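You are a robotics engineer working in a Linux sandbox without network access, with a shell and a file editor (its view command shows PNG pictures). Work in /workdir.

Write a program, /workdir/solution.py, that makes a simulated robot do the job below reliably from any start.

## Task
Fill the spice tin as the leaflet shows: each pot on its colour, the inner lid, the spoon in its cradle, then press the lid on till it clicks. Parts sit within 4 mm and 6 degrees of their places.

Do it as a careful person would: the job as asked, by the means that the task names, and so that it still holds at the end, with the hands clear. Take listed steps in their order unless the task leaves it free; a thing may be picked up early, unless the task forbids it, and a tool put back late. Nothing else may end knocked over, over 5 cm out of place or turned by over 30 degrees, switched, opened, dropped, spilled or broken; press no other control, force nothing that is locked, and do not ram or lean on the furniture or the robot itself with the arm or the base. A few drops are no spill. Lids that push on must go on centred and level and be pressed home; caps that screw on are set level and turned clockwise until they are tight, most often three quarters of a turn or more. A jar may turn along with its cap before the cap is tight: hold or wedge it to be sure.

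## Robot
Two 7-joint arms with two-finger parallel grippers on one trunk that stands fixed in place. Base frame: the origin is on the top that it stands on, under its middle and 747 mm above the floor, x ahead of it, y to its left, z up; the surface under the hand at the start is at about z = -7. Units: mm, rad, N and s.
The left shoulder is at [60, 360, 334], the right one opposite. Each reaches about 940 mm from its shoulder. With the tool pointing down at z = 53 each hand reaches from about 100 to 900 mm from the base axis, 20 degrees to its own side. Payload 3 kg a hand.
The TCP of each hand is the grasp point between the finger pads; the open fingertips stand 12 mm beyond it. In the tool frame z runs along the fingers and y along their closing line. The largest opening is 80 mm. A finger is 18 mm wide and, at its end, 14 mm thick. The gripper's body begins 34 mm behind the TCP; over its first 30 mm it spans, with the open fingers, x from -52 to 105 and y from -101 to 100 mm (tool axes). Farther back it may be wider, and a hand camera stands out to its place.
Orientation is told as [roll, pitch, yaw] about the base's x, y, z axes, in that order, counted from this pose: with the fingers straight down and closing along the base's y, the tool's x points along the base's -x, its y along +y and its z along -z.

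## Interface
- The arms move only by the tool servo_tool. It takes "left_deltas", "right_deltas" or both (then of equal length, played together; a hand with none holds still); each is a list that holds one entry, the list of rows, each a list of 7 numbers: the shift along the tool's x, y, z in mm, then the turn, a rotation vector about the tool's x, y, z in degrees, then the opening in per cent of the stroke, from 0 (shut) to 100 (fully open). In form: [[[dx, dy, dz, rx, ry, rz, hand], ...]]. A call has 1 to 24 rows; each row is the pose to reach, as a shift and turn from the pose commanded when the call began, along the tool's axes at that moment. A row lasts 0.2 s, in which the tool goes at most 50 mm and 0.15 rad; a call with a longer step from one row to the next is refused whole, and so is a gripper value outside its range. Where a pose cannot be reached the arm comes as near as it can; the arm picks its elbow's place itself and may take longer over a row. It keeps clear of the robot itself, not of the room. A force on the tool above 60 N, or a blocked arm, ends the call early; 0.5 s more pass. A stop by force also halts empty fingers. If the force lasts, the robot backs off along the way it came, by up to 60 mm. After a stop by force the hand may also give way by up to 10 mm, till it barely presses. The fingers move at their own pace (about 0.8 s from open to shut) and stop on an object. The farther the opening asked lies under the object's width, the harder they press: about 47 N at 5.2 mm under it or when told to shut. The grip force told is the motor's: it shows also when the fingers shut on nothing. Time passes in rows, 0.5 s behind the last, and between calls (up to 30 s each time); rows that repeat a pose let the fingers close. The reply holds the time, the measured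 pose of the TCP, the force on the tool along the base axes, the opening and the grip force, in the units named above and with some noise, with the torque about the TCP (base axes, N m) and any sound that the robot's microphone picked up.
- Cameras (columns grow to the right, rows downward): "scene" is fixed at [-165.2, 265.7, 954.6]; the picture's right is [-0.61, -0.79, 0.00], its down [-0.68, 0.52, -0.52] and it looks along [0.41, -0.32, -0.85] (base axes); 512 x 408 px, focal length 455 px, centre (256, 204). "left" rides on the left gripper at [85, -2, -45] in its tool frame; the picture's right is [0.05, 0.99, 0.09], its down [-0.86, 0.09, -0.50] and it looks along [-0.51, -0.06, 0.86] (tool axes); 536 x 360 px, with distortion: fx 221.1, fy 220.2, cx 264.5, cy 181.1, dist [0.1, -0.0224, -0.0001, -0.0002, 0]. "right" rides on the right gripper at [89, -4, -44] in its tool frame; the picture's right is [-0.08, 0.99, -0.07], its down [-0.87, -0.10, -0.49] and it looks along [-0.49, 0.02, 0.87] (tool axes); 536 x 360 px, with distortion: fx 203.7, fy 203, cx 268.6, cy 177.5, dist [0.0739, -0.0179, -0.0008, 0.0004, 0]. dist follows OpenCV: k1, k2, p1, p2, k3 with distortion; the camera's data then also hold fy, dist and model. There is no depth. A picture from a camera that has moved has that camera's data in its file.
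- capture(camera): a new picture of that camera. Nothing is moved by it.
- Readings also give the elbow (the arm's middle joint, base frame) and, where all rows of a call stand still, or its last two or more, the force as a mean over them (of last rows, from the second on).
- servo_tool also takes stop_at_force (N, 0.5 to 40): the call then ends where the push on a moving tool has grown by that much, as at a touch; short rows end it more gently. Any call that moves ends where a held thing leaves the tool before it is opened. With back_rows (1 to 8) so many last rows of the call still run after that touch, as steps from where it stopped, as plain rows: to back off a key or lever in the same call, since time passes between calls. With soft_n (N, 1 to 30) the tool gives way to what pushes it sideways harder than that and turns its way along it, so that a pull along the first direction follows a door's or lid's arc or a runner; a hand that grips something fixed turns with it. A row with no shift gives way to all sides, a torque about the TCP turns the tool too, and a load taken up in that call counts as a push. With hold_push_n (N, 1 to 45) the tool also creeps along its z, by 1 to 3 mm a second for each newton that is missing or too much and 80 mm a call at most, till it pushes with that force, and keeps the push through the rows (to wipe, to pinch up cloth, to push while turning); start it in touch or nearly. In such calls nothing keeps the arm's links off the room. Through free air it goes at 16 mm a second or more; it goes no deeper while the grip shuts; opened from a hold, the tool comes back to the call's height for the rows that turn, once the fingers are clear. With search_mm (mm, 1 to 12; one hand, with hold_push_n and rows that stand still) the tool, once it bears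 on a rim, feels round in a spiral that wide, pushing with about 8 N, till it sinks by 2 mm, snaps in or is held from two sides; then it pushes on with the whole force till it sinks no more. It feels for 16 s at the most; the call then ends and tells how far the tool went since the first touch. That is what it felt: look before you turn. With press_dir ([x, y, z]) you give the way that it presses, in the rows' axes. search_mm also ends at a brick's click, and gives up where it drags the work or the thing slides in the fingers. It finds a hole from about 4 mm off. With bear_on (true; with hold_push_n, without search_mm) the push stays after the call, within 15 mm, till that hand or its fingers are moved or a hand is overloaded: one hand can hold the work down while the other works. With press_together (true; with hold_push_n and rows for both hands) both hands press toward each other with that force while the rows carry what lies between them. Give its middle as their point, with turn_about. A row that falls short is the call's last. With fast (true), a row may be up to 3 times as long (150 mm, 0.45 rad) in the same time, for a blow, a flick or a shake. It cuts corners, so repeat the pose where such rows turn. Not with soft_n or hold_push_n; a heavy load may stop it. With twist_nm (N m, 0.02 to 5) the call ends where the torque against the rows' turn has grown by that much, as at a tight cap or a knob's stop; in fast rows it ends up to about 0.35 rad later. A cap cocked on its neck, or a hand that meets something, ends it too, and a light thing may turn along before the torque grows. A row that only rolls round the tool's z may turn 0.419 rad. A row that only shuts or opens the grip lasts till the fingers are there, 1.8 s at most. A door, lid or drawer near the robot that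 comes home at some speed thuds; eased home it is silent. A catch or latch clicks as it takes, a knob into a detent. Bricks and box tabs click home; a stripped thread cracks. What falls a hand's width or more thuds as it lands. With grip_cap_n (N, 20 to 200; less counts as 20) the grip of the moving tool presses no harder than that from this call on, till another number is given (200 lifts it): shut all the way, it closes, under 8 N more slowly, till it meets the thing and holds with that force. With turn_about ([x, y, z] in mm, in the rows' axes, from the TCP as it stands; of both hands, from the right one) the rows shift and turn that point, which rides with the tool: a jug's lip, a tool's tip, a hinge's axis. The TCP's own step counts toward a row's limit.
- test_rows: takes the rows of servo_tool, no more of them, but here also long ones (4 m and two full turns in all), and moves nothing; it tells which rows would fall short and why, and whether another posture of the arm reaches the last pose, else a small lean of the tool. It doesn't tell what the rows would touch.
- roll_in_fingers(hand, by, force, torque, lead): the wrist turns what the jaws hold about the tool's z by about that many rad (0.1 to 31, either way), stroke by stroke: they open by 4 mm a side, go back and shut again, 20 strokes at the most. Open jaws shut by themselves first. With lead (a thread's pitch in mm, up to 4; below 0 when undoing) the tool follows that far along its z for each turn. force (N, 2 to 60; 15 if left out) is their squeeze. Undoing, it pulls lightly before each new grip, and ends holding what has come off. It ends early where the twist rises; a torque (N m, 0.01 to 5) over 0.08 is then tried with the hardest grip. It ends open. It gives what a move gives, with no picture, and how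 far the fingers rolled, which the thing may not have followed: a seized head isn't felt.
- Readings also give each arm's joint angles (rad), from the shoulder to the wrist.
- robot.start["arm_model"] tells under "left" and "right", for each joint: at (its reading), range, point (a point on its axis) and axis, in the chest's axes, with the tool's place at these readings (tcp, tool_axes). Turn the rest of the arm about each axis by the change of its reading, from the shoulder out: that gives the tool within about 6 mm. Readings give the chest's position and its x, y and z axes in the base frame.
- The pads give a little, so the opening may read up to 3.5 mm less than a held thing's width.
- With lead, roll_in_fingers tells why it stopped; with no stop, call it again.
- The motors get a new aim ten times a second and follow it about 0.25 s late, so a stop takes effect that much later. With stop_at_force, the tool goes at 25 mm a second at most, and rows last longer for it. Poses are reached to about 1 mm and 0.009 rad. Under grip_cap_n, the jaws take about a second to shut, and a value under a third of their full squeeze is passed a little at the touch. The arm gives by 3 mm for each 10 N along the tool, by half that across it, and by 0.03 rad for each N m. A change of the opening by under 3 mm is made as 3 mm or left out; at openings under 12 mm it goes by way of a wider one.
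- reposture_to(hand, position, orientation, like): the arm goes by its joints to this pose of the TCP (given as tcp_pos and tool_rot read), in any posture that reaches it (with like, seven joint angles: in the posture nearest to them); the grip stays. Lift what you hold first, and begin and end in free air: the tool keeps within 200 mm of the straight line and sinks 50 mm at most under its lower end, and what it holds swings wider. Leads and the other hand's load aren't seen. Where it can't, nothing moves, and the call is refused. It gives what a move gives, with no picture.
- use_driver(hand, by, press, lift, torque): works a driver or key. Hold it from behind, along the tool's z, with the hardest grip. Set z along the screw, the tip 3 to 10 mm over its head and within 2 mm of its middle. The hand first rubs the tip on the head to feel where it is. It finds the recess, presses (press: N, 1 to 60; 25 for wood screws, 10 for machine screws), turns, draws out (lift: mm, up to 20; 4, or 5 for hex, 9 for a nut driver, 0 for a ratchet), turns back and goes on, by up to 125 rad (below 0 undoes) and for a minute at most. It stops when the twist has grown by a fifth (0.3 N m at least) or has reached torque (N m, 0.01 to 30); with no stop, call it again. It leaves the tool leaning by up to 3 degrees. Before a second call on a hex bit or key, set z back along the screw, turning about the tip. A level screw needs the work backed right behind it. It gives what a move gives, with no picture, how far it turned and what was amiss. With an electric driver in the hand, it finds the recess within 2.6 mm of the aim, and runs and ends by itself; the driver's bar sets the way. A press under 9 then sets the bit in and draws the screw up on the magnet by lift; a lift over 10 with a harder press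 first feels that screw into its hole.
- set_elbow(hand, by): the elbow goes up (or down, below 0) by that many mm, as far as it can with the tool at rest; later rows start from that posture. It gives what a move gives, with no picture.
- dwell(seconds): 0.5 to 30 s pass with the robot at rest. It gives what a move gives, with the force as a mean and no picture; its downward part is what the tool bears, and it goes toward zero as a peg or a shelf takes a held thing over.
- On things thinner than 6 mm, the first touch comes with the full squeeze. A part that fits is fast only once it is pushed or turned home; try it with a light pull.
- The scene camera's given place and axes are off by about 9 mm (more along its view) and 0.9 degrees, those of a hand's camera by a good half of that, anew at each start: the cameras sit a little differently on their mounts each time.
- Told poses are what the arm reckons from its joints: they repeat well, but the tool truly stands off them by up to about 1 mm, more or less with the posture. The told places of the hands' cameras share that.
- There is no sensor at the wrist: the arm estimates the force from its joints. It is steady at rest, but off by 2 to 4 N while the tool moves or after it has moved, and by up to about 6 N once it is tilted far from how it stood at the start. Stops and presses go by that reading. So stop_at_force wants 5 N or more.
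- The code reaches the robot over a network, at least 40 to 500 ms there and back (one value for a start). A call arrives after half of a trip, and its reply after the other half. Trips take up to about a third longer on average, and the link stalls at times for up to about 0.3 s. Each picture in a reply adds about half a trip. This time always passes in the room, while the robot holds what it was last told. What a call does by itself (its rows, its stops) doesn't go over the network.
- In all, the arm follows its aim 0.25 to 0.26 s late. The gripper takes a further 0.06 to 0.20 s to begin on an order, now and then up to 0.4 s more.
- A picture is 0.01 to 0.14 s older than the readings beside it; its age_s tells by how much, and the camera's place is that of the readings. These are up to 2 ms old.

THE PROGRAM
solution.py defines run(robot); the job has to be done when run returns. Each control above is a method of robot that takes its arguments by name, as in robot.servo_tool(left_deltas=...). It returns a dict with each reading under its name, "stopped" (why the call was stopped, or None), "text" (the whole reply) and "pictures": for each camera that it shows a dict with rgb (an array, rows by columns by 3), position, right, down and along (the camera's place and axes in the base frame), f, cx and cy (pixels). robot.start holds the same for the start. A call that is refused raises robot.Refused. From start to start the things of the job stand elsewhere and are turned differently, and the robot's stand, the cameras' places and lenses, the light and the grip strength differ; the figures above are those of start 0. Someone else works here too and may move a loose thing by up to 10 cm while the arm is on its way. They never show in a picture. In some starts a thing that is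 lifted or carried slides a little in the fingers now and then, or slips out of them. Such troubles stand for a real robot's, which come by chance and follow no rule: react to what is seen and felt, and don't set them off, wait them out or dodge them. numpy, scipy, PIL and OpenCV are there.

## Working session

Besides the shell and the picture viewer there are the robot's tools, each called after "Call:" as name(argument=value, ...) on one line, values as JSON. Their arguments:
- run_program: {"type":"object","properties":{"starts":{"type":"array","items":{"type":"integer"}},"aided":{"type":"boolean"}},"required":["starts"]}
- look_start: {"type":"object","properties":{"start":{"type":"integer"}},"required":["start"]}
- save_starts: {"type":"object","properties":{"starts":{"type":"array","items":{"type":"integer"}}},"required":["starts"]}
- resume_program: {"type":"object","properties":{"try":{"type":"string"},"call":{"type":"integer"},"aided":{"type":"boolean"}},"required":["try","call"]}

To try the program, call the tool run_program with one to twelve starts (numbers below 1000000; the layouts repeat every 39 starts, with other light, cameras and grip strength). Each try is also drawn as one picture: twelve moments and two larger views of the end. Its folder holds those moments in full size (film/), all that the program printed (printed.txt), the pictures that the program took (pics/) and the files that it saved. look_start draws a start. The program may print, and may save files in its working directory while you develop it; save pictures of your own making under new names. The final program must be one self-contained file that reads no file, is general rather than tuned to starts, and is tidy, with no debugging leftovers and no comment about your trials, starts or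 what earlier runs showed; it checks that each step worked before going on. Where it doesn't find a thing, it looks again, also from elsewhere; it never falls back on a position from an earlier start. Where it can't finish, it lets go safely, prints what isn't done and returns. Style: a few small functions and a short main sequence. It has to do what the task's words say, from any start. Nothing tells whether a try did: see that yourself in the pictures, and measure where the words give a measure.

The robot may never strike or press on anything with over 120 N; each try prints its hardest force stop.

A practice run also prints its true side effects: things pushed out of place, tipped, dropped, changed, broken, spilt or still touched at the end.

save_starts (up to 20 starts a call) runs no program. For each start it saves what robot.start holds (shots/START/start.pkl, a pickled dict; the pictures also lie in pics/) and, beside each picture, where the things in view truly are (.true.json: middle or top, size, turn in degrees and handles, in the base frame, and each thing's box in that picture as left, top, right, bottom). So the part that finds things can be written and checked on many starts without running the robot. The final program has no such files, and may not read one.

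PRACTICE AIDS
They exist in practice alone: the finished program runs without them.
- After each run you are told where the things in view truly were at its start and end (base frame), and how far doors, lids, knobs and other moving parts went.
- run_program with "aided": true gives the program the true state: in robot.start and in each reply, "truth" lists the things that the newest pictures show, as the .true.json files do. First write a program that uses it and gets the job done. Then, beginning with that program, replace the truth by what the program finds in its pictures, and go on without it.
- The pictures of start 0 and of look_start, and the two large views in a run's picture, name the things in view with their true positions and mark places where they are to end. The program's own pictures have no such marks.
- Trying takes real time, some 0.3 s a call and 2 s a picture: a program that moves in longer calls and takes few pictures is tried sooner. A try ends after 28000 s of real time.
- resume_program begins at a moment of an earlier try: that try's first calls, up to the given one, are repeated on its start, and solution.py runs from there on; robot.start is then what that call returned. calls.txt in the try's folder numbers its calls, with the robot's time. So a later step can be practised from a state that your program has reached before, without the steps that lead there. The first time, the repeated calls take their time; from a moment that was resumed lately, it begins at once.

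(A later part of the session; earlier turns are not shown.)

```bash
cd /workdir && cat src/c_see.py src/d_arm.py
```

```text
# ---------------------------------------------------------------- seeing

Tiles = namedtuple("Tiles", "centres width")
CELL = 3
GAMMA = 1.75  # blurred edges keep their place only in linear light
# How far a fit is expected to shift and turn a thing.
LOOSE, LEVEL, ON_TABLE = (5, 5, 5, 0.1, 0.1, 0.1), (3, 3, 0.3, 0, 0, 0.05), (5, 5, 0, 0, 0, 0.05)
GOOD_FIT, FAIR_FIT, COLOUR_GAP = 0.5, 0.38, 0.5
FINGER_BOXES = [lattice((-10, 10), (-1, 15.5), (-7, 12.5)), lattice((-12, 12), (6, 28), (-36, -5))]


def sample(image, pixels):
    """The image at a two-dimensional array of pixel positions."""
    return cv2.remap(image, pixels.astype(np.float32), None, cv2.INTER_LINEAR,
                     borderMode=cv2.BORDER_REPLICATE)


class View:
    """One picture of a hand camera. Its methods take points in the camera's frame."""

    def __init__(self, arm, picture):
        self.arm, self.tool, self.opening = arm, arm.pose, arm.opening
        told = np.eye(4)
        told[:3] = np.column_stack([picture[key] for key in ("right", "down", "along", "position")])
        self.mount = inv(self.tool) @ told
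        self.focal = np.array([picture["f"], picture.get("fy", picture["f"])])
        self.centre = np.array([picture["cx"], picture["cy"]])
        self.distortion = picture.get("dist", np.zeros(5))
        self.rgb = cv2.GaussianBlur(picture["rgb"].astype(np.float32), (0, 0), 0.6)
        self.haze = 0.4 * self.rgb.mean()
        self.tone = np.log(self.rgb + self.haze)

    @property
    def pose(self):
        return self.tool @ self.arm.camera_fix @ self.mount

    def pixels(self, points):
        depth = np.maximum(points[..., 2], 0.45 * norm(points, axis=-1))
        x, y = points[..., 0] / depth, points[..., 1] / depth
        k1, k2, p1, p2, k3 = self.distortion
        square = x * x + y * y
        gain = 1 + square * (k1 + square * (k2 + square * k3)) + 2 * (p1 * y + p2 * x)
        return np.stack([x * gain + p2 * square, y * gain + p1 * square], -1) * self.focal + self.centre

    def shows(self, points, past_fingers=True):
        """Which of the points fall in the picture, and not on the fingers."""
        mask = np.zeros(self.rgb.shape[:2], np.uint8)
        mask[4:-4, 4:-4] = 1
        from_tool = inv(self.pose) @ self.tool
        for box, side in itertools.product(FINGER_BOXES if past_fingers else [], (-1, 1)):
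            corners = apply(from_tool, (box + (0, self.opening / 2, 0)) * (1, side, 1))
            cv2.fillConvexPoly(mask, cv2.convexHull(self.pixels(corners).astype(np.int32)), 0)
        pixels = np.clip(self.pixels(points), 0, np.array(mask.shape[::-1]) - 1).astype(int)
        return (mask[pixels[..., 1], pixels[..., 0]] > 0) & (unit(points)[..., 2] > 0.5)

    def edges(self, points, tangents, reach):
        """For each outline point: its normal, the pixels along that to an edge, and a weight."""
        pixels = self.pixels(points)
        along = unit(self.pixels(points + 0.1 * tangents) - pixels)
        normals = along[:, ::-1] * (-1, 1)
        steps = np.arange(-np.ceil(reach) - 1, np.ceil(reach) + 1.1, 0.5)
        lines = pixels[:, None] + normals[:, None] * steps[:, None]
        both = np.array([sample(self.rgb, lines + side * along[:, None]) for side in (-0.7, 0.7)]) + 1
        mean = both.mean(axis=(0, 2), keepdims=True)
        before, after = (both / mean) ** GAMMA / GAMMA * mean / (mean + self.haze)
        slope = norm((before + after)[:, 2:] - (before + after)[:, :-2], axis=2) / 2
        askew = norm(after - before, axis=2)[:, 2:-2] / 1.4
        left, middle, right, steps = slope[:, :-2], slope[:, 1:-1], slope[:, 2:], steps[2:-2]
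        strength = np.maximum(middle - 1.5 * askew, 0) * (middle >= np.maximum(left, right))
        best = np.argmax(np.sqrt(strength) * np.exp(-(steps / reach) ** 2), axis=1)
        chosen = np.arange(len(points)), best
        fine = (right - left)[chosen] / np.maximum((2 * middle - left - right)[chosen], 1e-6)
        return normals, steps[best] + np.clip(fine, -1, 1) / 4, np.minimum(strength[chosen] / 0.07, 1)

    def edge_map(self, xs, ys, z):
        """Edge directions (as doubled angles) on a level grid, and where the grid is seen."""
        points = apply(inv(self.pose), np.dstack([*np.meshgrid(xs, ys), np.full((len(ys), len(xs)), z)]))
        blur = 0.35 * CELL * self.focal[0] / (self.pose[2, 3] - z)
        plan = sample(cv2.GaussianBlur(self.tone, (0, 0), blur), self.pixels(points))
        slope = cv2.Sobel(plan, -1, 0, 1) - 1j * cv2.Sobel(plan, -1, 1, 0)
        doubled = (slope * slope).sum(axis=2) / 64
        seen = self.shows(points)
        return seen * doubled / (np.abs(doubled) + 0.07 ** 2), seen.astype(np.float32)


def facing(views, point, count):
    """The nearest few of the views that have the point in their field."""
    sights = {view: apply(inv(view.pose), point) for view in views}
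    inside = [view for view, sight in sights.items()
              if unit(sight)[2] > 0.5 and np.all(np.abs(view.pixels(sight) - view.centre) < 1.15 * view.centre)]
    return sorted(inside, key=lambda view: norm(sights[view]))[:count]


def visible(view, points, covers):
    """Which of the points (base frame) the view shows, with those things in the way."""
    shown = view.shows(apply(inv(view.pose), points))
    for thing in covers:
        shown &= ~thing.hides(points, view.pose[:3, 3])
    return shown


def align(views, outline, placing, spread, reach):
    """Fit parameters, expected within +-spread, so that an outline lies on the pictures' edges.

    placing(parameters, view) maps the model into the camera's frame, and outline(view, that map)
    gives its visible points and tangents. Returns the parameters and the share that fits.
    """
    count = len(spread)
    x = np.zeros(count)
    for margin in np.geomspace(reach, 1, reach + 2):
        table = [np.zeros((0, count + 3))]
        for view in views:
            placed = placing(x * spread, view)
            points, tangents = outline(view, placed)
            if len(points) < 8:
                continue
            seen = apply(placed, points)
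            span = max(1.5, margin * view.focal[0] / np.median(seen[:, 2]))
            normals, offsets, weights = view.edges(seen, tangents @ placed[:3, :3].T, span)
            nudged = [apply(placing((x + d) * spread, view), points) for d in 1e-3 * np.eye(count)]
            slopes = 1e3 * ((view.pixels(np.array(nudged)) - view.pixels(seen)) * normals).sum(axis=2)
            table.append(np.c_[slopes.T, offsets, weights, np.full(len(points), span / 3)])
        table = np.vstack(table)
        slopes, (offsets, weights, slack) = table[:, :count], table[:, count:].T
        step = np.zeros(count)
        for _ in range(5):
            weighted = slopes.T * weights / (1 + ((offsets - slopes @ step) / slack) ** 2)
            step = np.linalg.solve(weighted @ slopes + np.eye(count), weighted @ offsets - x)
        x += step
    fits = np.abs(offsets - slopes @ step) < 1.5 * slack
    return x * spread, (weights * fits).sum() / (len(fits) + 10)


def outliner(thing, covers=()):
    def outline(view, placed):
        points, tangents = silhouette(thing.shape, inv(placed)[:3, 3])
        itself = thing.at(view.pose @ placed @ grow(1 / thing.scale))
        shown = visible(view, apply(itself.frame, points), [itself, *covers])
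        return points[shown], tangents[shown]
    return outline


def fit(thing, views, covers=(), spread=LOOSE, reach=7):
    """The thing as it fits the views best near its pose, and the share of its outline that fits."""
    pivot = apply(thing.pose, np.array([0, 0, 0.7 * thing.height]))

    def posed(x):
        return thing.at(shift(*pivot + x[:3]) @ turn(*x[3:]) @ shift(*-pivot) @ thing.pose)

    covers = [other for other in covers if other.distance(pivot) < thing.radius + 120]
    x, score = align(facing(views, thing.middle, 5), outliner(thing, covers),
                     lambda x, view: inv(view.pose) @ posed(x).frame, np.array(spread), reach)
    return posed(x), score


def refit(thing, views, covers, spread=LOOSE):
    """The best of a level, a close and a wide fit, with a preference in that order."""
    fits = [fit(thing.settled(), views, covers, np.minimum(spread, LEVEL), 3), fit(thing, views, covers, spread, 3),
            fit(thing, views, covers, spread, 9)]
    return fits[np.argmax([score + bonus for (_, score), bonus in zip(fits, (0.1, 0.03, 0))])]


def tiling(area, width=120):
    return Tiles(lattice(*(np.arange(first + width / 2, last + width / 3, width) for first, last in zip(*area))), width)


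def hunt(guesses, views, tiles):
    """Slide the guesses (things at the origin) over the tiles. Yields placings of them, likeliest first."""
    size = tiles.width // CELL
    xs, ys = (np.arange(min(along) - 240, max(along) + 240, CELL) for along in tiles.centres.T)
    level = np.median([(g.pose @ shift(z=0.6 * g.height))[2, 3] for g in guesses])
    maps = {view: [sliding_window_view(m, (size, size)) for m in view.edge_map(xs, ys, level)] for view in views}
    peaks = []
    for x, y in tiles.centres:
        nearest = facing(views, np.array([x, y, level]), 4)
        for guess in guesses if nearest else []:
            placed = guess.at(shift(x, y) @ guess.pose)
            votes, voters = np.zeros((size, size)), 0.5
            for view in nearest:
                eye, (edges, seen) = view.pose[:3, 3], maps[view]
                points, tangents = silhouette(guess.shape, apply(inv(placed.frame), eye))
                strokes = apply(placed.frame, np.array([points[::2], points[::2] + 0.1 * tangents[::2]]))
                rays = strokes[:, ~placed.hides(strokes[0], eye)] - eye
                spots, ahead = eye[:2] + rays[..., :2] * (level - eye[2]) / rays[..., 2:]
                cells, once = np.unique(np.round((spots - (xs[0], ys[0])) / CELL), axis=0, return_index=True)
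                column, row = np.clip(cells.astype(int) - size // 2, 0, (len(xs) - size, len(ys) - size)).T
                doubled = ((unit(ahead - spots)[once] @ (1, -1j)) ** 2).astype(np.complex64)
                votes += np.tensordot(doubled, edges[row, column], 1).real / len(row)
                voters += seen[row[::4], column[::4]].mean(axis=0)
            votes = cv2.GaussianBlur(votes / voters, (0, 0), 0.6)
            for row, column in np.argwhere((votes == cv2.dilate(votes, np.ones((13, 13)))) & (votes > 0.1)):
                spot = (x, y) + CELL * (np.array([column, row]) - size // 2)
                peaks.append((votes[row, column], spot, guess))
    taken = np.zeros((0, 2))
    for _, spot, guess in sorted(peaks, key=lambda peak: -peak[0]):
        if np.sum(norm(taken - spot, axis=1) < 30) < 3 + len(guesses) // 20:
            taken = np.vstack([taken, spot])
            yield guess.at(shift(*spot) @ guess.pose)


def colours_at(points, views, covers):
    """The colours that the views show at the points, as shares of white."""
    found = [np.zeros((0, 3))]
    for view in views:
        colours = sample(view.rgb, view.pixels(apply(inv(view.pose), points))[None])[0]
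        found.append(colours[visible(view, points, covers)] / view.arm.white)
    return np.vstack(found)


def colour_gap(colours, wanted, share=0.35):
    """How unlike the wanted colour the best share of the samples is; the rest may be glare or labels."""
    def traits(rgb):
        grey = np.mean(rgb, axis=-1, keepdims=True)
        hue = (rgb - grey) / np.hypot(norm(rgb - grey, axis=-1, keepdims=True), 0.17)
        return np.concatenate([hue, 0.45 * np.log(grey + 0.15)], axis=-1)

    if len(colours) < 5:
        return 1.0
    return np.quantile(norm(traits(colours) - traits(np.array(wanted)), axis=1), share)


def pad_edges():
    """The dark pads' edges on the open fingers (tool frame): points, tangents and outward normals."""
    edges = [((8.5, 49.5, -3), (8.5, 49.5, 7), (0, 1, 0)), ((8.5, 41.5, 10), (8.5, 47.5, 10), (0, 0, 1)),
             ((-6, 48.7, -5.2), (7, 48.7, -5.2), (0, 1, 0))]
    rows = [np.array([point, unit(np.subtract(end, start)), outward]) * (1, side, 1)
            for start, end, outward in edges for point in np.linspace(start, end, 10) for side in (-1, 1)]
    return np.swapaxes(rows, 0, 1)


def centre_camera(arm, views):
    """Correct the place of a hand's camera by where it sees that hand's open fingers."""
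    points, tangents, outward = pad_edges()
    from_tool = inv(views[0].pose) @ views[0].tool
    shade = np.median([view.tone.mean(axis=2) for view in views], axis=0)
    tries = lattice(range(-12, 13), range(-12, 13), range(-20, 21, 2)) @ from_tool[:3, :3]
    outside, inside = (sample(shade, views[0].pixels(apply(from_tool, tries[:, None] + points + side * outward)))
                       for side in (1.0, -1.0))
    rough = tries[np.argmax(np.clip(outside - inside, -0.5, 0.5).sum(axis=1))]

    def outline(view, placed):
        shown = view.shows(apply(placed, points), past_fingers=False)
        return points[shown], tangents[shown]

    fine, _ = align(views, outline, lambda x, view: inv(view.pose) @ view.tool @ shift(*rough + x),
                    np.full(3, 3.0), reach=2)
    arm.camera_fix = shift(*-rough - fine) @ arm.camera_fix


def measure_tin(tin, views):
    """Fit the tin's pose and size together with the way each camera is turned on its mount."""
    def posed(x):
        pose = tin.pose @ shift(*x[:3]) @ turn(z=x[3])
        return Thing(tin.name, TIN, tin.scale + x[4], pose)

    def fixed(x, arm):
        return turn(*x[5:8] if arm.side == "left" else x[8:]) @ arm.camera_fix

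    x, score = align(views, outliner(tin),
                     lambda x, view: inv(view.tool @ fixed(x, view.arm) @ view.mount) @ posed(x).frame,
                     np.array([8, 8, 8, 0.1, 0.04] + 6 * [0.01]), reach=14)
    for arm in {view.arm for view in views}:
        arm.camera_fix = fixed(x, arm)
    return posed(x), score


def read_wells(tin, views):
    """The tin, turned as in the leaflet, and the seat of each colour in it."""
    for arm in {view.arm for view in views}:
        own = [view for view in views if view.arm is arm]
        board = colours_at(apply(tin.frame, at_height(loop(125), 0)), own, [tin])
        arm.white = arm.white * np.median(board[board[:, 2] >= np.median(board[:, 2])], axis=0)
    floors = [colours_at(apply(tin.frame @ shift(*well), TIN.skin), views, [tin]) for well in WELLS]
    gaps = [[colour_gap(floor, colour) for floor in floors] for colour in POT_COLOURS.values()]
    wells = dict(zip(POT_COLOURS, at_height(WELLS, FLOOR)[linear_sum_assignment(gaps)[1]]))
    yaw = turn(z=np.arctan2(wells["orange"][1], wells["orange"][0]))
    return tin.at(tin.pose @ yaw), {name: shift(*apply(inv(yaw), well)) for name, well in wells.items()}


def mismatch(thing, colour, views, covers, share=0.35):
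    """How unlike that colour the thing looks, counting it against it if a pot's colour is nearer."""
    if colour is None:
        return COLOUR_GAP / 2
    seen = colours_at(apply(thing.frame, thing.shape.skin), facing(views, thing.middle, 4), [thing, *covers])
    gap, rival = colour_gap(seen, colour, share), min(colour_gap(seen, other, share) for other in POT_COLOURS.values())
    return gap + (gap - rival if thing.shape is POT else 0)


def tiles_in_colour(guess, views, area, covers):
    """The small tiles of the area that stand out most in the colour of the guess (a thing at the origin)."""
    centres, width = tiling(area, 30)
    gaps = np.array([mismatch(guess.at(shift(x, y) @ guess.pose), guess.colour, views, covers, 0.6) for x, y in centres])
    round_about = np.array([np.quantile(gaps[norm(centres - centre, axis=1) < 80], 0.4) for centre in centres])
    return Tiles(centres[np.argsort(gaps - 0.6 * round_about)[:16]], width)


def clashes(thing, other):
    is_twin = thing.shape is other.shape and norm(thing.middle - other.middle) < 1.3 * thing.radius
    return is_twin or other.distance(thing.corners).min() < -12


def search(group, guesses, views, tiles, known):
    """Look for things of one shape on the tiles. Gives a merit and a pose for each that is found."""
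    def gaps(one):
        return np.array([mismatch(one, thing.colour, views, known) for thing in group])

    def doubt(one):
        """Against a find: that it is sunk into other things, or far from where the thing was."""
        was = [min(norm(one.middle - thing.middle), 200) for thing in group if thing.pose is not None]
        return 1.5 * sum(np.mean(other.distance(one.corners) < -1.5) for other in known) + sum(was) / 1500

    roughs = (one for one in itertools.islice(hunt(guesses, views, tiles), 200) if gaps(one).min() < 1.5 * COLOUR_GAP)
    fits = [fit(rough, views, known) for rough in itertools.islice(roughs, 15 + 6 * len(group))]
    fits += [fit(one.at(one.pose @ shift(z=36 * one.scale) @ DOWN), views, known)
             for one, score in fits if one.is_toppled and score > FAIR_FIT]
    found, merits = [], []
    for one, score in sorted(fits, key=lambda pair: doubt(pair[0]) - pair[1]):
        if score > 0.6 * FAIR_FIT and not any(clashes(one, other) for other in found):
            one, score = refit(one, views, known)
            gap = gaps(one)
            if score > 0.85 * FAIR_FIT and gap.min() < COLOUR_GAP and not any(clashes(one, other) for other in known):
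                found.append(one)
                merits.append(np.where(gap < COLOUR_GAP, score - gap / 2 - doubt(one), 0))
    pairs = zip(*linear_sum_assignment(np.reshape(merits, (-1, len(group))), maximize=True))
    return {group[k]: (merits[n][k], found[n].pose) for n, k in pairs if merits[n][k] > 0.1}


# ---------------------------------------------------------------- moving

class Trouble(Exception):
    """A step did not work out."""


def hand_points(opening, tip):
    """Points on the fingers (as far out as tip), the gripper's body, the camera and the wrist (tool frame)."""
    finger = np.vstack([lattice(np.linspace(-9, 9, 5), np.linspace(0, 14, 4), [tip]),
                        *(lattice((-9, 9), [y], [z]) for y, z in ((15, -5), (20, -13), (25, -21), (26, -30)))])
    return np.vstack([*((finger + (0, opening / 2, 0)) * (1, side, 1) for side in (-1, 1)),
                      lattice((-20, 20), range(-98, 99, 7), [-34]), lattice((-32, 32), range(-100, 101, 20), (-52, -85)),
                      lattice(range(62, 123, 12), (-22, 0, 22), [-38]), lattice((-52, 120), (-20, 20), (-55, -80)),
                      *(at_height(loop(46)[::6], z) for z in (-115, -150, -200, -260))])


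class Arm:
    def __init__(self, robot, side):
        self.robot, self.side, self.sign = robot, side, 1 if side == "left" else -1
        self.shoulder = np.add(robot.start["chest position"], robot.start["arm_model"][side]["point"][0])
        self.camera_fix, self.white = np.eye(4), np.ones(3)
        self.width, self.load, self.clicked, self.dead_ends = 80.0, None, False, []
        self.read(robot.start)

    def read(self, reply):
        pose = shift(*reply[self.side + "_tcp_pos"])
        pose[:3, :3] = Rotation.from_euler("xyz", reply[self.side + "_tool_rot"]).as_matrix() @ DOWN[:3, :3]
        if self.load:
            self.load.pose = pose @ inv(self.pose) @ self.load.pose
        self.pose, self.opening, self.view = pose, reply[self.side + "_opening"], None
        self.elbow = reply[self.side + "_elbow"] - self.shoulder
        self.clicked |= bool(re.search("heard:.*(click|snap)", reply["text"]))
        return reply

    def look(self):
        self.view = self.view or View(self, self.robot.capture(camera=self.side)["pictures"][self.side])
        return self.view

    def rows(self, poses):
        steps = inv(self.pose) @ np.array(poses)
        turns = Rotation.from_matrix(steps[:, :3, :3]).as_rotvec(degrees=True)
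        for last, this in zip(turns, turns[1:]):  # count on past half a turn
            this -= 360 * unit(this) * (norm(this - last) > 180)
        return {self.side + "_deltas": [np.c_[steps[:, :3, 3], turns, [self.width / 0.8] * len(steps)].tolist()]}

    def reaches(self, poses):
        """How many of the poses the arm could go through in turn."""
        try:
            short = re.search(r"fall short: row (\d+)", self.robot.test_rows(**self.rows(poses))["text"])
        except self.robot.Refused:
            return 0
        return int(short[1]) - 1 if short else len(poses)

    def follow(self, corners, pace=45.0, retreat=True, **options):
        """Go through the poses, by pace mm a row. True if a touch that was asked for ends the move."""
        path = [self.pose]
        for corner in corners:
            last, step = path[-1], inv(path[-1]) @ corner
            spin = Rotation.from_matrix(step[:3, :3]).as_rotvec()
            count = int(max(norm(step[:3, 3]) / pace, norm(spin) / 0.13)) + 1
            path += [last @ shift(*step[:3, 3] * k) @ turn(*spin * k) for k in np.arange(1, count + 1) / count]
        for k in range(1, len(path), 24):
            reply = self.read(self.robot.servo_tool(**self.rows(path[k:k + 24]), **options))
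            if reply["stopped"] and "as was asked" in reply["text"]:
                return True
            if "blocked" in reply["text"] and retreat:
                self.follow([path[k - 1]], retreat=False)
            if reply["stopped"] or "out of reach" in reply["text"]:
                raise Trouble(f"the {self.side} arm stopped: {reply['stopped'] or 'out of reach'}")
        return False

    def rise(self, height, pace=45.0):
        """Go up to that height, aslant if the way straight up is barred."""
        lift, aside = height - self.pose[2, 3], (-160, -80, -30, 0, 30, 80, 160)
        if lift > 3:
            tops = [shift(*way) @ self.pose for way in sorted(lattice(aside, aside, [lift]), key=norm)]
            self.follow([next((top for top in tops if self.reaches([top])), tops[0])], pace)

    def grip(self, width):
        self.width = width
        self.read(self.robot.servo_tool(**self.rows([self.pose] * 3)))

    def polar(self, pose):
        """A pose as bearing, radius, height, two leans and the roll, seen from the shoulder."""
        x, y, _ = pose[:3, 3] - self.shoulder
        local = turn(z=-np.arctan2(y, x)) @ pose @ DOWN
        roll = wrap(heading(local) + self.sign * np.pi / 4) - self.sign * np.pi / 4
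        lean = Rotation.from_matrix((local @ turn(z=-roll))[:3, :3]).as_rotvec()
        return np.array([np.arctan2(y, x), np.hypot(x, y), pose[2, 3], lean[0], lean[1], roll])

    def unpolar(self, bearing, radius, z, lean_x, lean_y, roll):
        place = shift(*self.shoulder[:2]) @ turn(z=bearing) @ shift(radius, 0, z)
        return place @ turn(lean_x, lean_y) @ turn(z=roll) @ DOWN

    def route(self, start, end, berth=320):
        """Poses along the straight way, bent so that it gives the shoulder a berth."""
        first, last = self.polar(start), self.polar(end)
        share, sweep = np.arange(1, 7) / 6, (last[0] - first[0]) / np.pi
        way = first + np.outer(share, last - first)
        chord = np.sinc(sweep) / sum(k * np.sinc(k * sweep) / r for k, r in ((1 - share, first[1]), (share, last[1])))
        swerve = 400 * np.minimum(share, 1 - share) * min(1, 3 * abs(sweep) + abs(last[5] - first[5]) / 2)
        way[:, 1] = np.maximum(chord, np.minimum(way[:, 1] + swerve, berth))
        return [self.unpolar(*row) for row in way]

    def strain(self, poses):
        """How awkward the poses are for the arm; infinite where they are out of its reach."""
        axes = np.swapaxes(poses[..., :3, :3], -1, -2)
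        flange = poses[..., :3, 3] - 207 * axes[..., 2, :] - self.shoulder
        outward = unit(np.einsum("...ij,...j", axes[..., :2, :2], flange[..., :2]))
        wrist = flange - 88 * np.einsum("...i,...ij", outward, axes[..., :2, :])
        reach, from_other_arm = norm(wrist, axis=-1), np.hypot(wrist[..., 0], wrist[..., 1] + 2 * self.shoulder[1])
        roll = np.abs(wrap(np.arctan2(-outward[..., 1], -outward[..., 0]) + self.sign * np.pi / 4))
        cost = ((reach - np.clip(reach, 260, 650)) / 25) ** 2 + (215 / reach) ** 20
        cost += (roll / 2) ** 4 + (230 / from_other_arm) ** 12
        return np.where((reach > 188) & (reach < 708) & (roll < 2.75) & (from_other_arm > 185), cost, np.inf)

    def is_splayed(self):
        """Whether the elbow has swung far out to one side."""
        x, y = unit((self.pose @ shift(z=-207))[:2, 3] - self.shoulder[:2])
        return abs(self.elbow @ (-y, x, 0)) > 160

    def reposture(self, pose, twist=0.0):
        """Go by the joints, elbow up, with the shoulder twisted against the upper arm by that much."""
        bearing, *_, roll = self.polar(pose)
        try:
            reply = self.read(self.robot.reposture_to(
                hand=self.side, position=pose[:3, 3].tolist(),
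                orientation=Rotation.from_matrix((pose @ DOWN)[:3, :3]).as_euler("xyz").tolist(),
                like=[twist - self.sign * bearing, 0, -twist, 2.3, 0, 0.85, self.sign * roll]))
        except self.robot.Refused as refusal:
            raise Trouble(f"the {self.side} arm finds no way: {refusal}") from refusal
        if reply["stopped"]:
            raise Trouble(f"the {self.side} arm stopped: {reply['stopped']}")
```

```bash
cd /workdir && cat src/e_bench.py src/f_find.py
```

```text
# ---------------------------------------------------------------- the workplace

AREA = (60, -780), (660, 900)
# Where the left camera looks to cover the table: x, y, distance, yaw, pitch. The right one mirrors it.
INNER_SIGHTS = [(350, 290, 400, 0, 0.4), (310, 170, 340, 0, 0.7), (340, 60, 380, -0.9, 0.4)]
OUTER_SIGHTS = [(360, 380, 400, 0.9, 0.4), (340, 550, 400, 0, 0.5), (340, 660, 380, 1.2, 0.3)]
HIGH = 320  # a hand at this height passes over the leaflet
UPRIGHT = 510  # at this reach the upper arm stands upright, so that the shoulder can be twisted freely
LEANS = np.radians([-55, -43, -36, -28, -20, -10, 0, 10, 20, 26, 32, 38, 45, 57, 70])
# Grips on a toppled pot: place along its axis, width, depth of the fingertips past the axis, the tool's two leans.
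RESCUES = ([(46.5, 15.5, depth, 0, lean) for depth in (5, -1) for lean in (-90, -70, -45, 45, 60, 75, 90)]
           + [(z, 55, depth, 0, lean) for z, depth in ((18, 8), (9, 0), (18, -4), (27, -4), (18, -12), (27, -12))
              for lean in (-150, -120, -90, -60, *range(45, 170, 15))]
           + [(width / 2, width, depth, lean, 0) for width, depth in ((36, -12), (53, 4)) for lean in (-90, 90)])
Move = namedtuple("Move", "cost take leave opening width")
TRUNK = Thing("trunk", pose=np.eye(4), shape=TIN._replace(tubes=[disc(75, -60, 290)] + [
    (60, y, 0, radius, -60, top) for y in (-360, 360) for radius, top in ((104, 130), (86, 600))]))


def viewpoint(target, distance, yaw, pitch):
    """The tool pose from which the hand's camera faces the target."""
    return shift(*target) @ turn(z=yaw) @ turn(y=pitch) @ DOWN @ shift(0.5 * distance - 87, 0, 45 - 0.87 * distance)


def grips(part):
    """Ways to hold a part: the tool's poses in its frame before and after the fingers shut, openings and prices.

    There is a row for each kind of grip and a column for each yaw. Fingers that come down askew
    turn the part into line as they shut.
    """
    scale = part.scale
    kinds = [(shift(scale * x, 0, scale * tips + 12 * np.cos(lean) + 8 * np.sin(abs(lean))), askew,
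              turn(y=lean) @ DOWN, scale * width, 15 + 22 * abs(askew), price)
             for width, tips, x, askew, price in part.shape.holds for lean in LEANS]
    if part.is_toppled:
        kinds = [(shift(z=scale * z), 0, turn(*np.radians(leans)) @ DOWN @ shift(z=depth - 12), scale * width, 9,
                  0.7 * (12 - depth) * np.sin(np.radians(norm(leans)))) for z, width, depth, *leans in RESCUES]
    yaws = np.array([turn(z=yaw) for yaw in around(2 if part.shape is SPOON else 24)])
    rows = [(place @ yaws @ turn(z=askew) @ tool, place @ yaws @ tool, width + play, width, price)
            for place, askew, tool, width, play, price in kinds]
    return map(np.array, zip(*rows))


class Bench:
    """The two arms, of which one works while the other stands aside, and what is known of the things."""

    def __init__(self, robot):
        self.arms = [Arm(robot, "left"), Arm(robot, "right")]
        self.arm, self.aside = self.arms[0], {}
        self.tin = self.layout = self.wells = None
        self.parts, self.seated = [], []
        self.taken_at = self.swung_to = None
        self.slants = itertools.cycle((1.0, -1.5, -2.4, 1.6, -0.8))

    def known(self, *left_out):
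        names = [thing.name for thing in left_out]
        return [thing for thing in [self.tin, *self.parts] if thing.pose is not None and thing.name not in names]

    def goal(self, part, stop=None):
        """Where the part is to go: to its seat, unless there is a stopover. The spoon's is on the inner lid."""
        base = self.parts[-3] if part.shape is SPOON else self.tin
        seat = shift(*base.middle[:2], self.tin.pose[2, 3]) @ turn(z=heading(base.pose))
        return seat @ shift(*base.scale * part.seat[:3, 3]) if stop is None else stop

    def is_covered(self):
        lid = self.parts[-1]
        return lid.pose is not None and norm((lid.middle - self.tin.middle)[:2]) < self.tin.radius

    @property
    def clearance(self):
        """The height of a hand from which a held part passes over the tin."""
        return self.layout[2, 3] + 130 * self.tin.scale + 12

    def above(self, poses):
        lifted = np.array(poses)
        lifted[..., 2, 3] = np.maximum(poses[..., 2, 3], self.clearance)
        return lifted

    def crowding(self, poses, hand, things, least_gap=2):
        """How near the hand comes to anything at these poses; infinite where it would touch."""
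        points = hand @ np.swapaxes(poses[..., :3, :3], -1, -2) + poses[..., None, :3, 3]
        beside, behind, up = np.moveaxis(apply(inv(self.layout), points), -1, 0)
        leaflet = 205 + 0.45 * up - behind
        gap = np.min([up + BOARD, 830 - np.abs(beside), np.maximum(leaflet, 4 + leaflet / 30)]
                     + [thing.distance(points) for thing in things + [TRUNK]], axis=(0, -1))
        return np.where(gap > least_gap, 30 / (np.abs(gap - least_gap) + 1), np.inf)

    def costs(self, arm, part, pose, holds, openings):
        """The cost of each of these grips on the part at that pose."""
        tools, there = pose @ holds, part.at(pose)
        costs = arm.strain(np.linspace(tools, self.above(tools), 3)).max(axis=0)
        costs += 12 * (1 + np.minimum(holds[..., 2, 2], tools[..., 2, 2]))  # leaning
        for gap in (apart(tools, tried) for tried in arm.dead_ends):
            costs += np.where(gap < 0.01, np.inf, 20 * np.exp(-(gap / 35) ** 2))
        costs[tools[..., 2, 2] > -0.48] = np.inf
        near = [thing for thing in self.known(part) if thing.distance(there.middle) < 280]
        tip, least_gap = (12, 0) if part.is_toppled else (6, 2)
        for opening, (back, weight) in itertools.product(set(openings), ((0, 0.8), (18, 0.2), (40, 0.2))):
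            chosen, hand = np.isfinite(costs) & (openings == opening)[:, None], hand_points(opening, tip) - (0, 0, back)
            costs[chosen] += weight * self.crowding(tools[chosen], hand, near + [there], least_gap)
        return costs

    def best_move(self, arm, part, stop):
        """The cheapest move that brings a part to its goal."""
        goal, (takes, leaves, openings, widths, prices) = self.goal(part, stop), grips(part)
        total = (self.costs(arm, part, part.pose, takes, openings)[:, :, None]
                 + self.costs(arm, part, goal, leaves, openings)[:, None] + prices[:, None, None])
        total[np.any(takes != leaves, axis=(1, 2, 3))] += np.inf if stop is None else 4
        if part.shape.is_round:
            total += 0.3 * np.abs(wrap(around(24) + heading(goal) - around(24)[:, None] - heading(part.pose)))
        else:
            total += np.where(np.eye(takes.shape[1]), 0, np.inf)
        row, i, j = np.unravel_index(np.argmin(total), total.shape)
        return Move(total[row, i, j], part.pose @ takes[row, i], goal @ leaves[row, j], openings[row], widths[row])

    def plan(self, part, stop):
        """The best move that the working arm can really make, if need be from another posture."""
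        arm = self.arm
        for _ in range(16):
            move = self.best_move(arm, part, stop)
            if move.cost == np.inf:
                break
            arm.width = move.opening
            over, play = self.above(move.take), [shift(x, y, -3) @ move.leave for x, y in lattice((-3, 3), (-3, 3))]
            there, onward = [*arm.route(arm.pose, over), move.take, over], arm.route(over, self.above(move.leave)) + play
            reached = 0 if arm in self.aside else arm.reaches(there + onward)
            if reached == len(there + onward):
                return move
            if not self.swing(move.take):
                arm.dead_ends.append(move.take if reached < len(there) else move.leave)
        raise Trouble(f"the {arm.side} arm can't move the {part.name}")

    def swing(self, pose):
        """Bring the arm into its natural posture, high above a pose. False if it already stands about so."""
        arm = self.arm
        bearing, radius, *_, roll = arm.polar(pose)
        target = arm.unpolar(bearing, np.clip(radius, 380, 480), HIGH, 0, 0, roll)
        if arm.pose is self.swung_to and apart(target, arm.pose) < 80:
            return False
        arm.rise(HIGH)
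        arm.reposture(target)
        self.aside.pop(arm, None)
        self.swung_to = arm.pose
        return True

    def travel(self, *poses):
        """Bring the working hand to the first of these poses above the things to which it finds a way."""
        arm = self.arm
        for pose, afresh in itertools.product(poses, (False, True)):
            is_far = norm((pose - arm.pose)[:2, 3]) > 100
            if afresh or arm in self.aside or (is_far and arm.is_splayed() and not arm.load):
                self.swing(pose)
            for route in (arm.route(arm.pose, pose, berth) for berth in (320, 400)):
                if arm.reaches(route) == len(route):
                    arm.follow(route, pace=25 if arm.load else 45)
                    return
        raise Trouble(f"the {arm.side} arm finds no way")

    def room(self, arm):
        """How far a hand may go to its side. There may be a wall beyond the work and the robot's own width."""
        return 320 if self.layout is None else np.clip(arm.sign * self.layout[1, 3] + 670, 320, 780)

    def use(self, arm):
        """Work with this arm. The other stands aside, its upper arm upright and its slim side toward the work."""
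        for other in self.arms:
            if other is not arm and self.aside.get(other, 0) < self.room(other) - 20:
                bearing = np.arcsin((other.sign * self.room(other) - other.shoulder[1]) / UPRIGHT)
                toward = -other.sign * 0.6 if self.layout is None else other.polar(self.layout @ DOWN)[0]
                other.rise(HIGH)
                other.reposture(other.unpolar(bearing, UPRIGHT, HIGH, 0, 0, 0), other.sign * (bearing - toward))
                self.aside[other] = self.room(other)
        self.arm = arm

    def look_at(self, target, slant=0.0, distance=270, pitch=0.25):
        """A picture of the target, taken from about that angle beside the line from the shoulder."""
        arm, tries = self.arm, lattice(around(24) - np.pi, (-0.4, -0.15, 0.1, 0.35, 0.6))
        bearing = arm.polar(shift(*target) @ DOWN)[0]
        poses = np.array([self.above(viewpoint(target, distance, bearing + yaw, lean)) for yaw, lean in tries])
        cost = arm.strain(poses) + self.crowding(poses, hand_points(80, 12), []) + (tries - (slant, pitch)) ** 2 @ (3, 8)
        self.travel(*poses[np.argsort(cost)[:np.isfinite(cost).sum()][:40:8]])
        return arm.look()

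    def survey(self, arm, sights):
        """Pictures of the table from those sights for which the arm has room."""
        views = []
        self.use(arm)
        for x, y, distance, yaw, pitch in sights:
            if y < self.room(arm):
                arm.rise(HIGH - 80)
                self.travel(viewpoint((x, arm.sign * y, 0), distance, arm.sign * yaw, pitch))
                views.append(arm.look())
        return views


# ---------------------------------------------------------------- finding

def find_tin(bench, views):
    """Find the tin in a survey, then measure it and true up the cameras from close by."""
    guesses = [Thing("tin", TIN, scale, shift(z=6) @ turn(z=yaw))
               for scale, yaw in lattice((0.93, 1.0, 1.07), around(24)[:4])]
    fits = [fit(rough, views, spread=(8, 8, 8, 0, 0, 0.1), reach=14)
            for rough in itertools.islice(hunt(guesses, views, tiling(AREA)), 9)]
    if not fits:
        return False
    tin, _ = measure_tin(max(fits, key=lambda pair: pair[1])[0], views)
    bench.tin, _ = read_wells(tin, views)
    bench.layout = bench.tin.pose
    for arm in bench.arms[::-1]:
        views += bench.survey(arm, OUTER_SIGHTS)
        views += [bench.look_at(tin.middle, arm.sign * slant, 220) for slant in (0.4, -0.8, -2.0)]
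    tin, score = measure_tin(tin, views)
    bench.tin, bench.wells = read_wells(tin, views)
    bench.layout = bench.tin.pose
    return score > GOOD_FIT


def find_everything(bench):
    for _ in range(3):
        views = []
        for arm in bench.arms:
            views += bench.survey(arm, INNER_SIGHTS)
            centre_camera(arm, views[-len(INNER_SIGHTS):])
        if find_tin(bench, views):
            break
    else:
        raise Trouble("the tin is nowhere to be seen")
    kinds = [[(name + " pot", POT, POT_COLOURS[name], seat) for name, seat in bench.wells.items()],
             [("inner lid", INNER_LID, POT_COLOURS["black"], shift(z=LEDGE))],
             [("spoon", SPOON, BRASS, CRADLE)], [("lid", LID, WALNUT, shift(z=LID_SEAT))]]
    for kind in kinds:
        group = [Thing(name, shape, bench.tin.scale, None, colour, seat) for name, shape, colour, seat in kind]
        guesses = restings(group[0], bench.layout[2, 3] + np.array([2, -BOARD]))
        for part, (_, pose) in search(group, guesses, views, tiling(AREA), bench.known()).items():
            part.pose = pose
        bench.parts += group


def model_of(bench, thing):
    """What to match to the pictures for this thing, and the things that may hide it."""
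    if thing is bench.tin:
        return joined(thing, bench.seated), bench.known(thing, *bench.seated)
    return thing, bench.known(thing)


def update(bench, thing, pose):
    for part in bench.seated if thing is bench.tin else []:
        part.pose = pose @ inv(thing.pose) @ part.pose
    thing.pose = pose


def track(bench, thing, *earlier):
    """Update a thing's pose from the present picture and earlier ones. False if it isn't near its old place."""
    (model, covers), view = model_of(bench, thing), bench.arm.look()
    seen, score = refit(model, [view, *earlier], covers, ON_TABLE if thing is bench.tin else LOOSE)
    least = FAIR_FIT if thing is bench.tin or norm(seen.middle - model.middle) < 4 else GOOD_FIT
    if score < least or (thing is not bench.arm.load and mismatch(seen, thing.colour, [view], covers) > 1.3 * COLOUR_GAP):
        return False
    update(bench, thing, seen.pose)
    return True


def whereabouts(bench, model, views, area, covers):
    """Guesses at how a lost thing may rest, likeliest first, and the tiles on which to try them."""
    board, tiles = bench.layout[2, 3], tiling(area)
    if model.seat is None:
        yield [model.at(shift(z=board) @ turn(z=heading(model.pose) + yaw)) for yaw in (-0.3, 0, 0.3)], tiles
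        return
    yield restings(model, board + np.array([-BOARD, 2, model.seat[2, 3] + 6])), tiles
    ways = [((-8, LEDGE), [0.2]), ([-4], (0.4, 0.65))]
    if model.shape is POT:
        tiles = tiles_in_colour(model.at(shift(z=board + 8)), views, area, covers)
        ways = [((-BOARD, 3, 40), [1.57]), ((-BOARD, 3), [2.43]), ((-8, 8, 24, 40), (0, 0.3, 0.6, 0.9, 1.25, 1.9))]
    for levels, tilts in ways:
        yield restings(model, board + np.array(levels), tilts), tiles


def seek(bench, thing, views, area, least_merit):
    """Search an area for a thing that has been moved or has fallen."""
    (model, covers), finds = model_of(bench, thing), [(0, None)]
    for guesses, tiles in whereabouts(bench, model, views, area, covers):
        finds += search([model], guesses, views, tiles, covers).values()
        merit, pose = max(finds, key=lambda pair: pair[0])
        if merit > 0.45:
            break
    if merit > least_merit:
        update(bench, thing, pose)
    return merit > least_merit


def find(bench, thing, anew=False):
    """Bring a thing's pose up to date, looking ever more widely unless it is at its old place."""
    views = [bench.arm.look()]
    if thing.pose is not None:
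        if not anew and track(bench, thing):
            return
        spot = np.r_[thing.middle[:2], bench.layout[2, 3] + 30]
        views.append(bench.look_at(spot, 0, 250, 0.45))
        if not anew and track(bench, thing):
            return
        views += [bench.look_at(spot, bench.arm.sign * next(bench.slants), 290, 0.1) for _ in range(2)]
        if seek(bench, thing, views, (spot[:2] - 180, spot[:2] + 180), 0.27):
            return
    for arm in [] if bench.arm.load else bench.arms:
        views += bench.survey(arm, INNER_SIGHTS + OUTER_SIGHTS)
    if not seek(bench, thing, views, AREA, 0.18):
        raise Trouble(f"the {thing.name} is nowhere to be seen")
```

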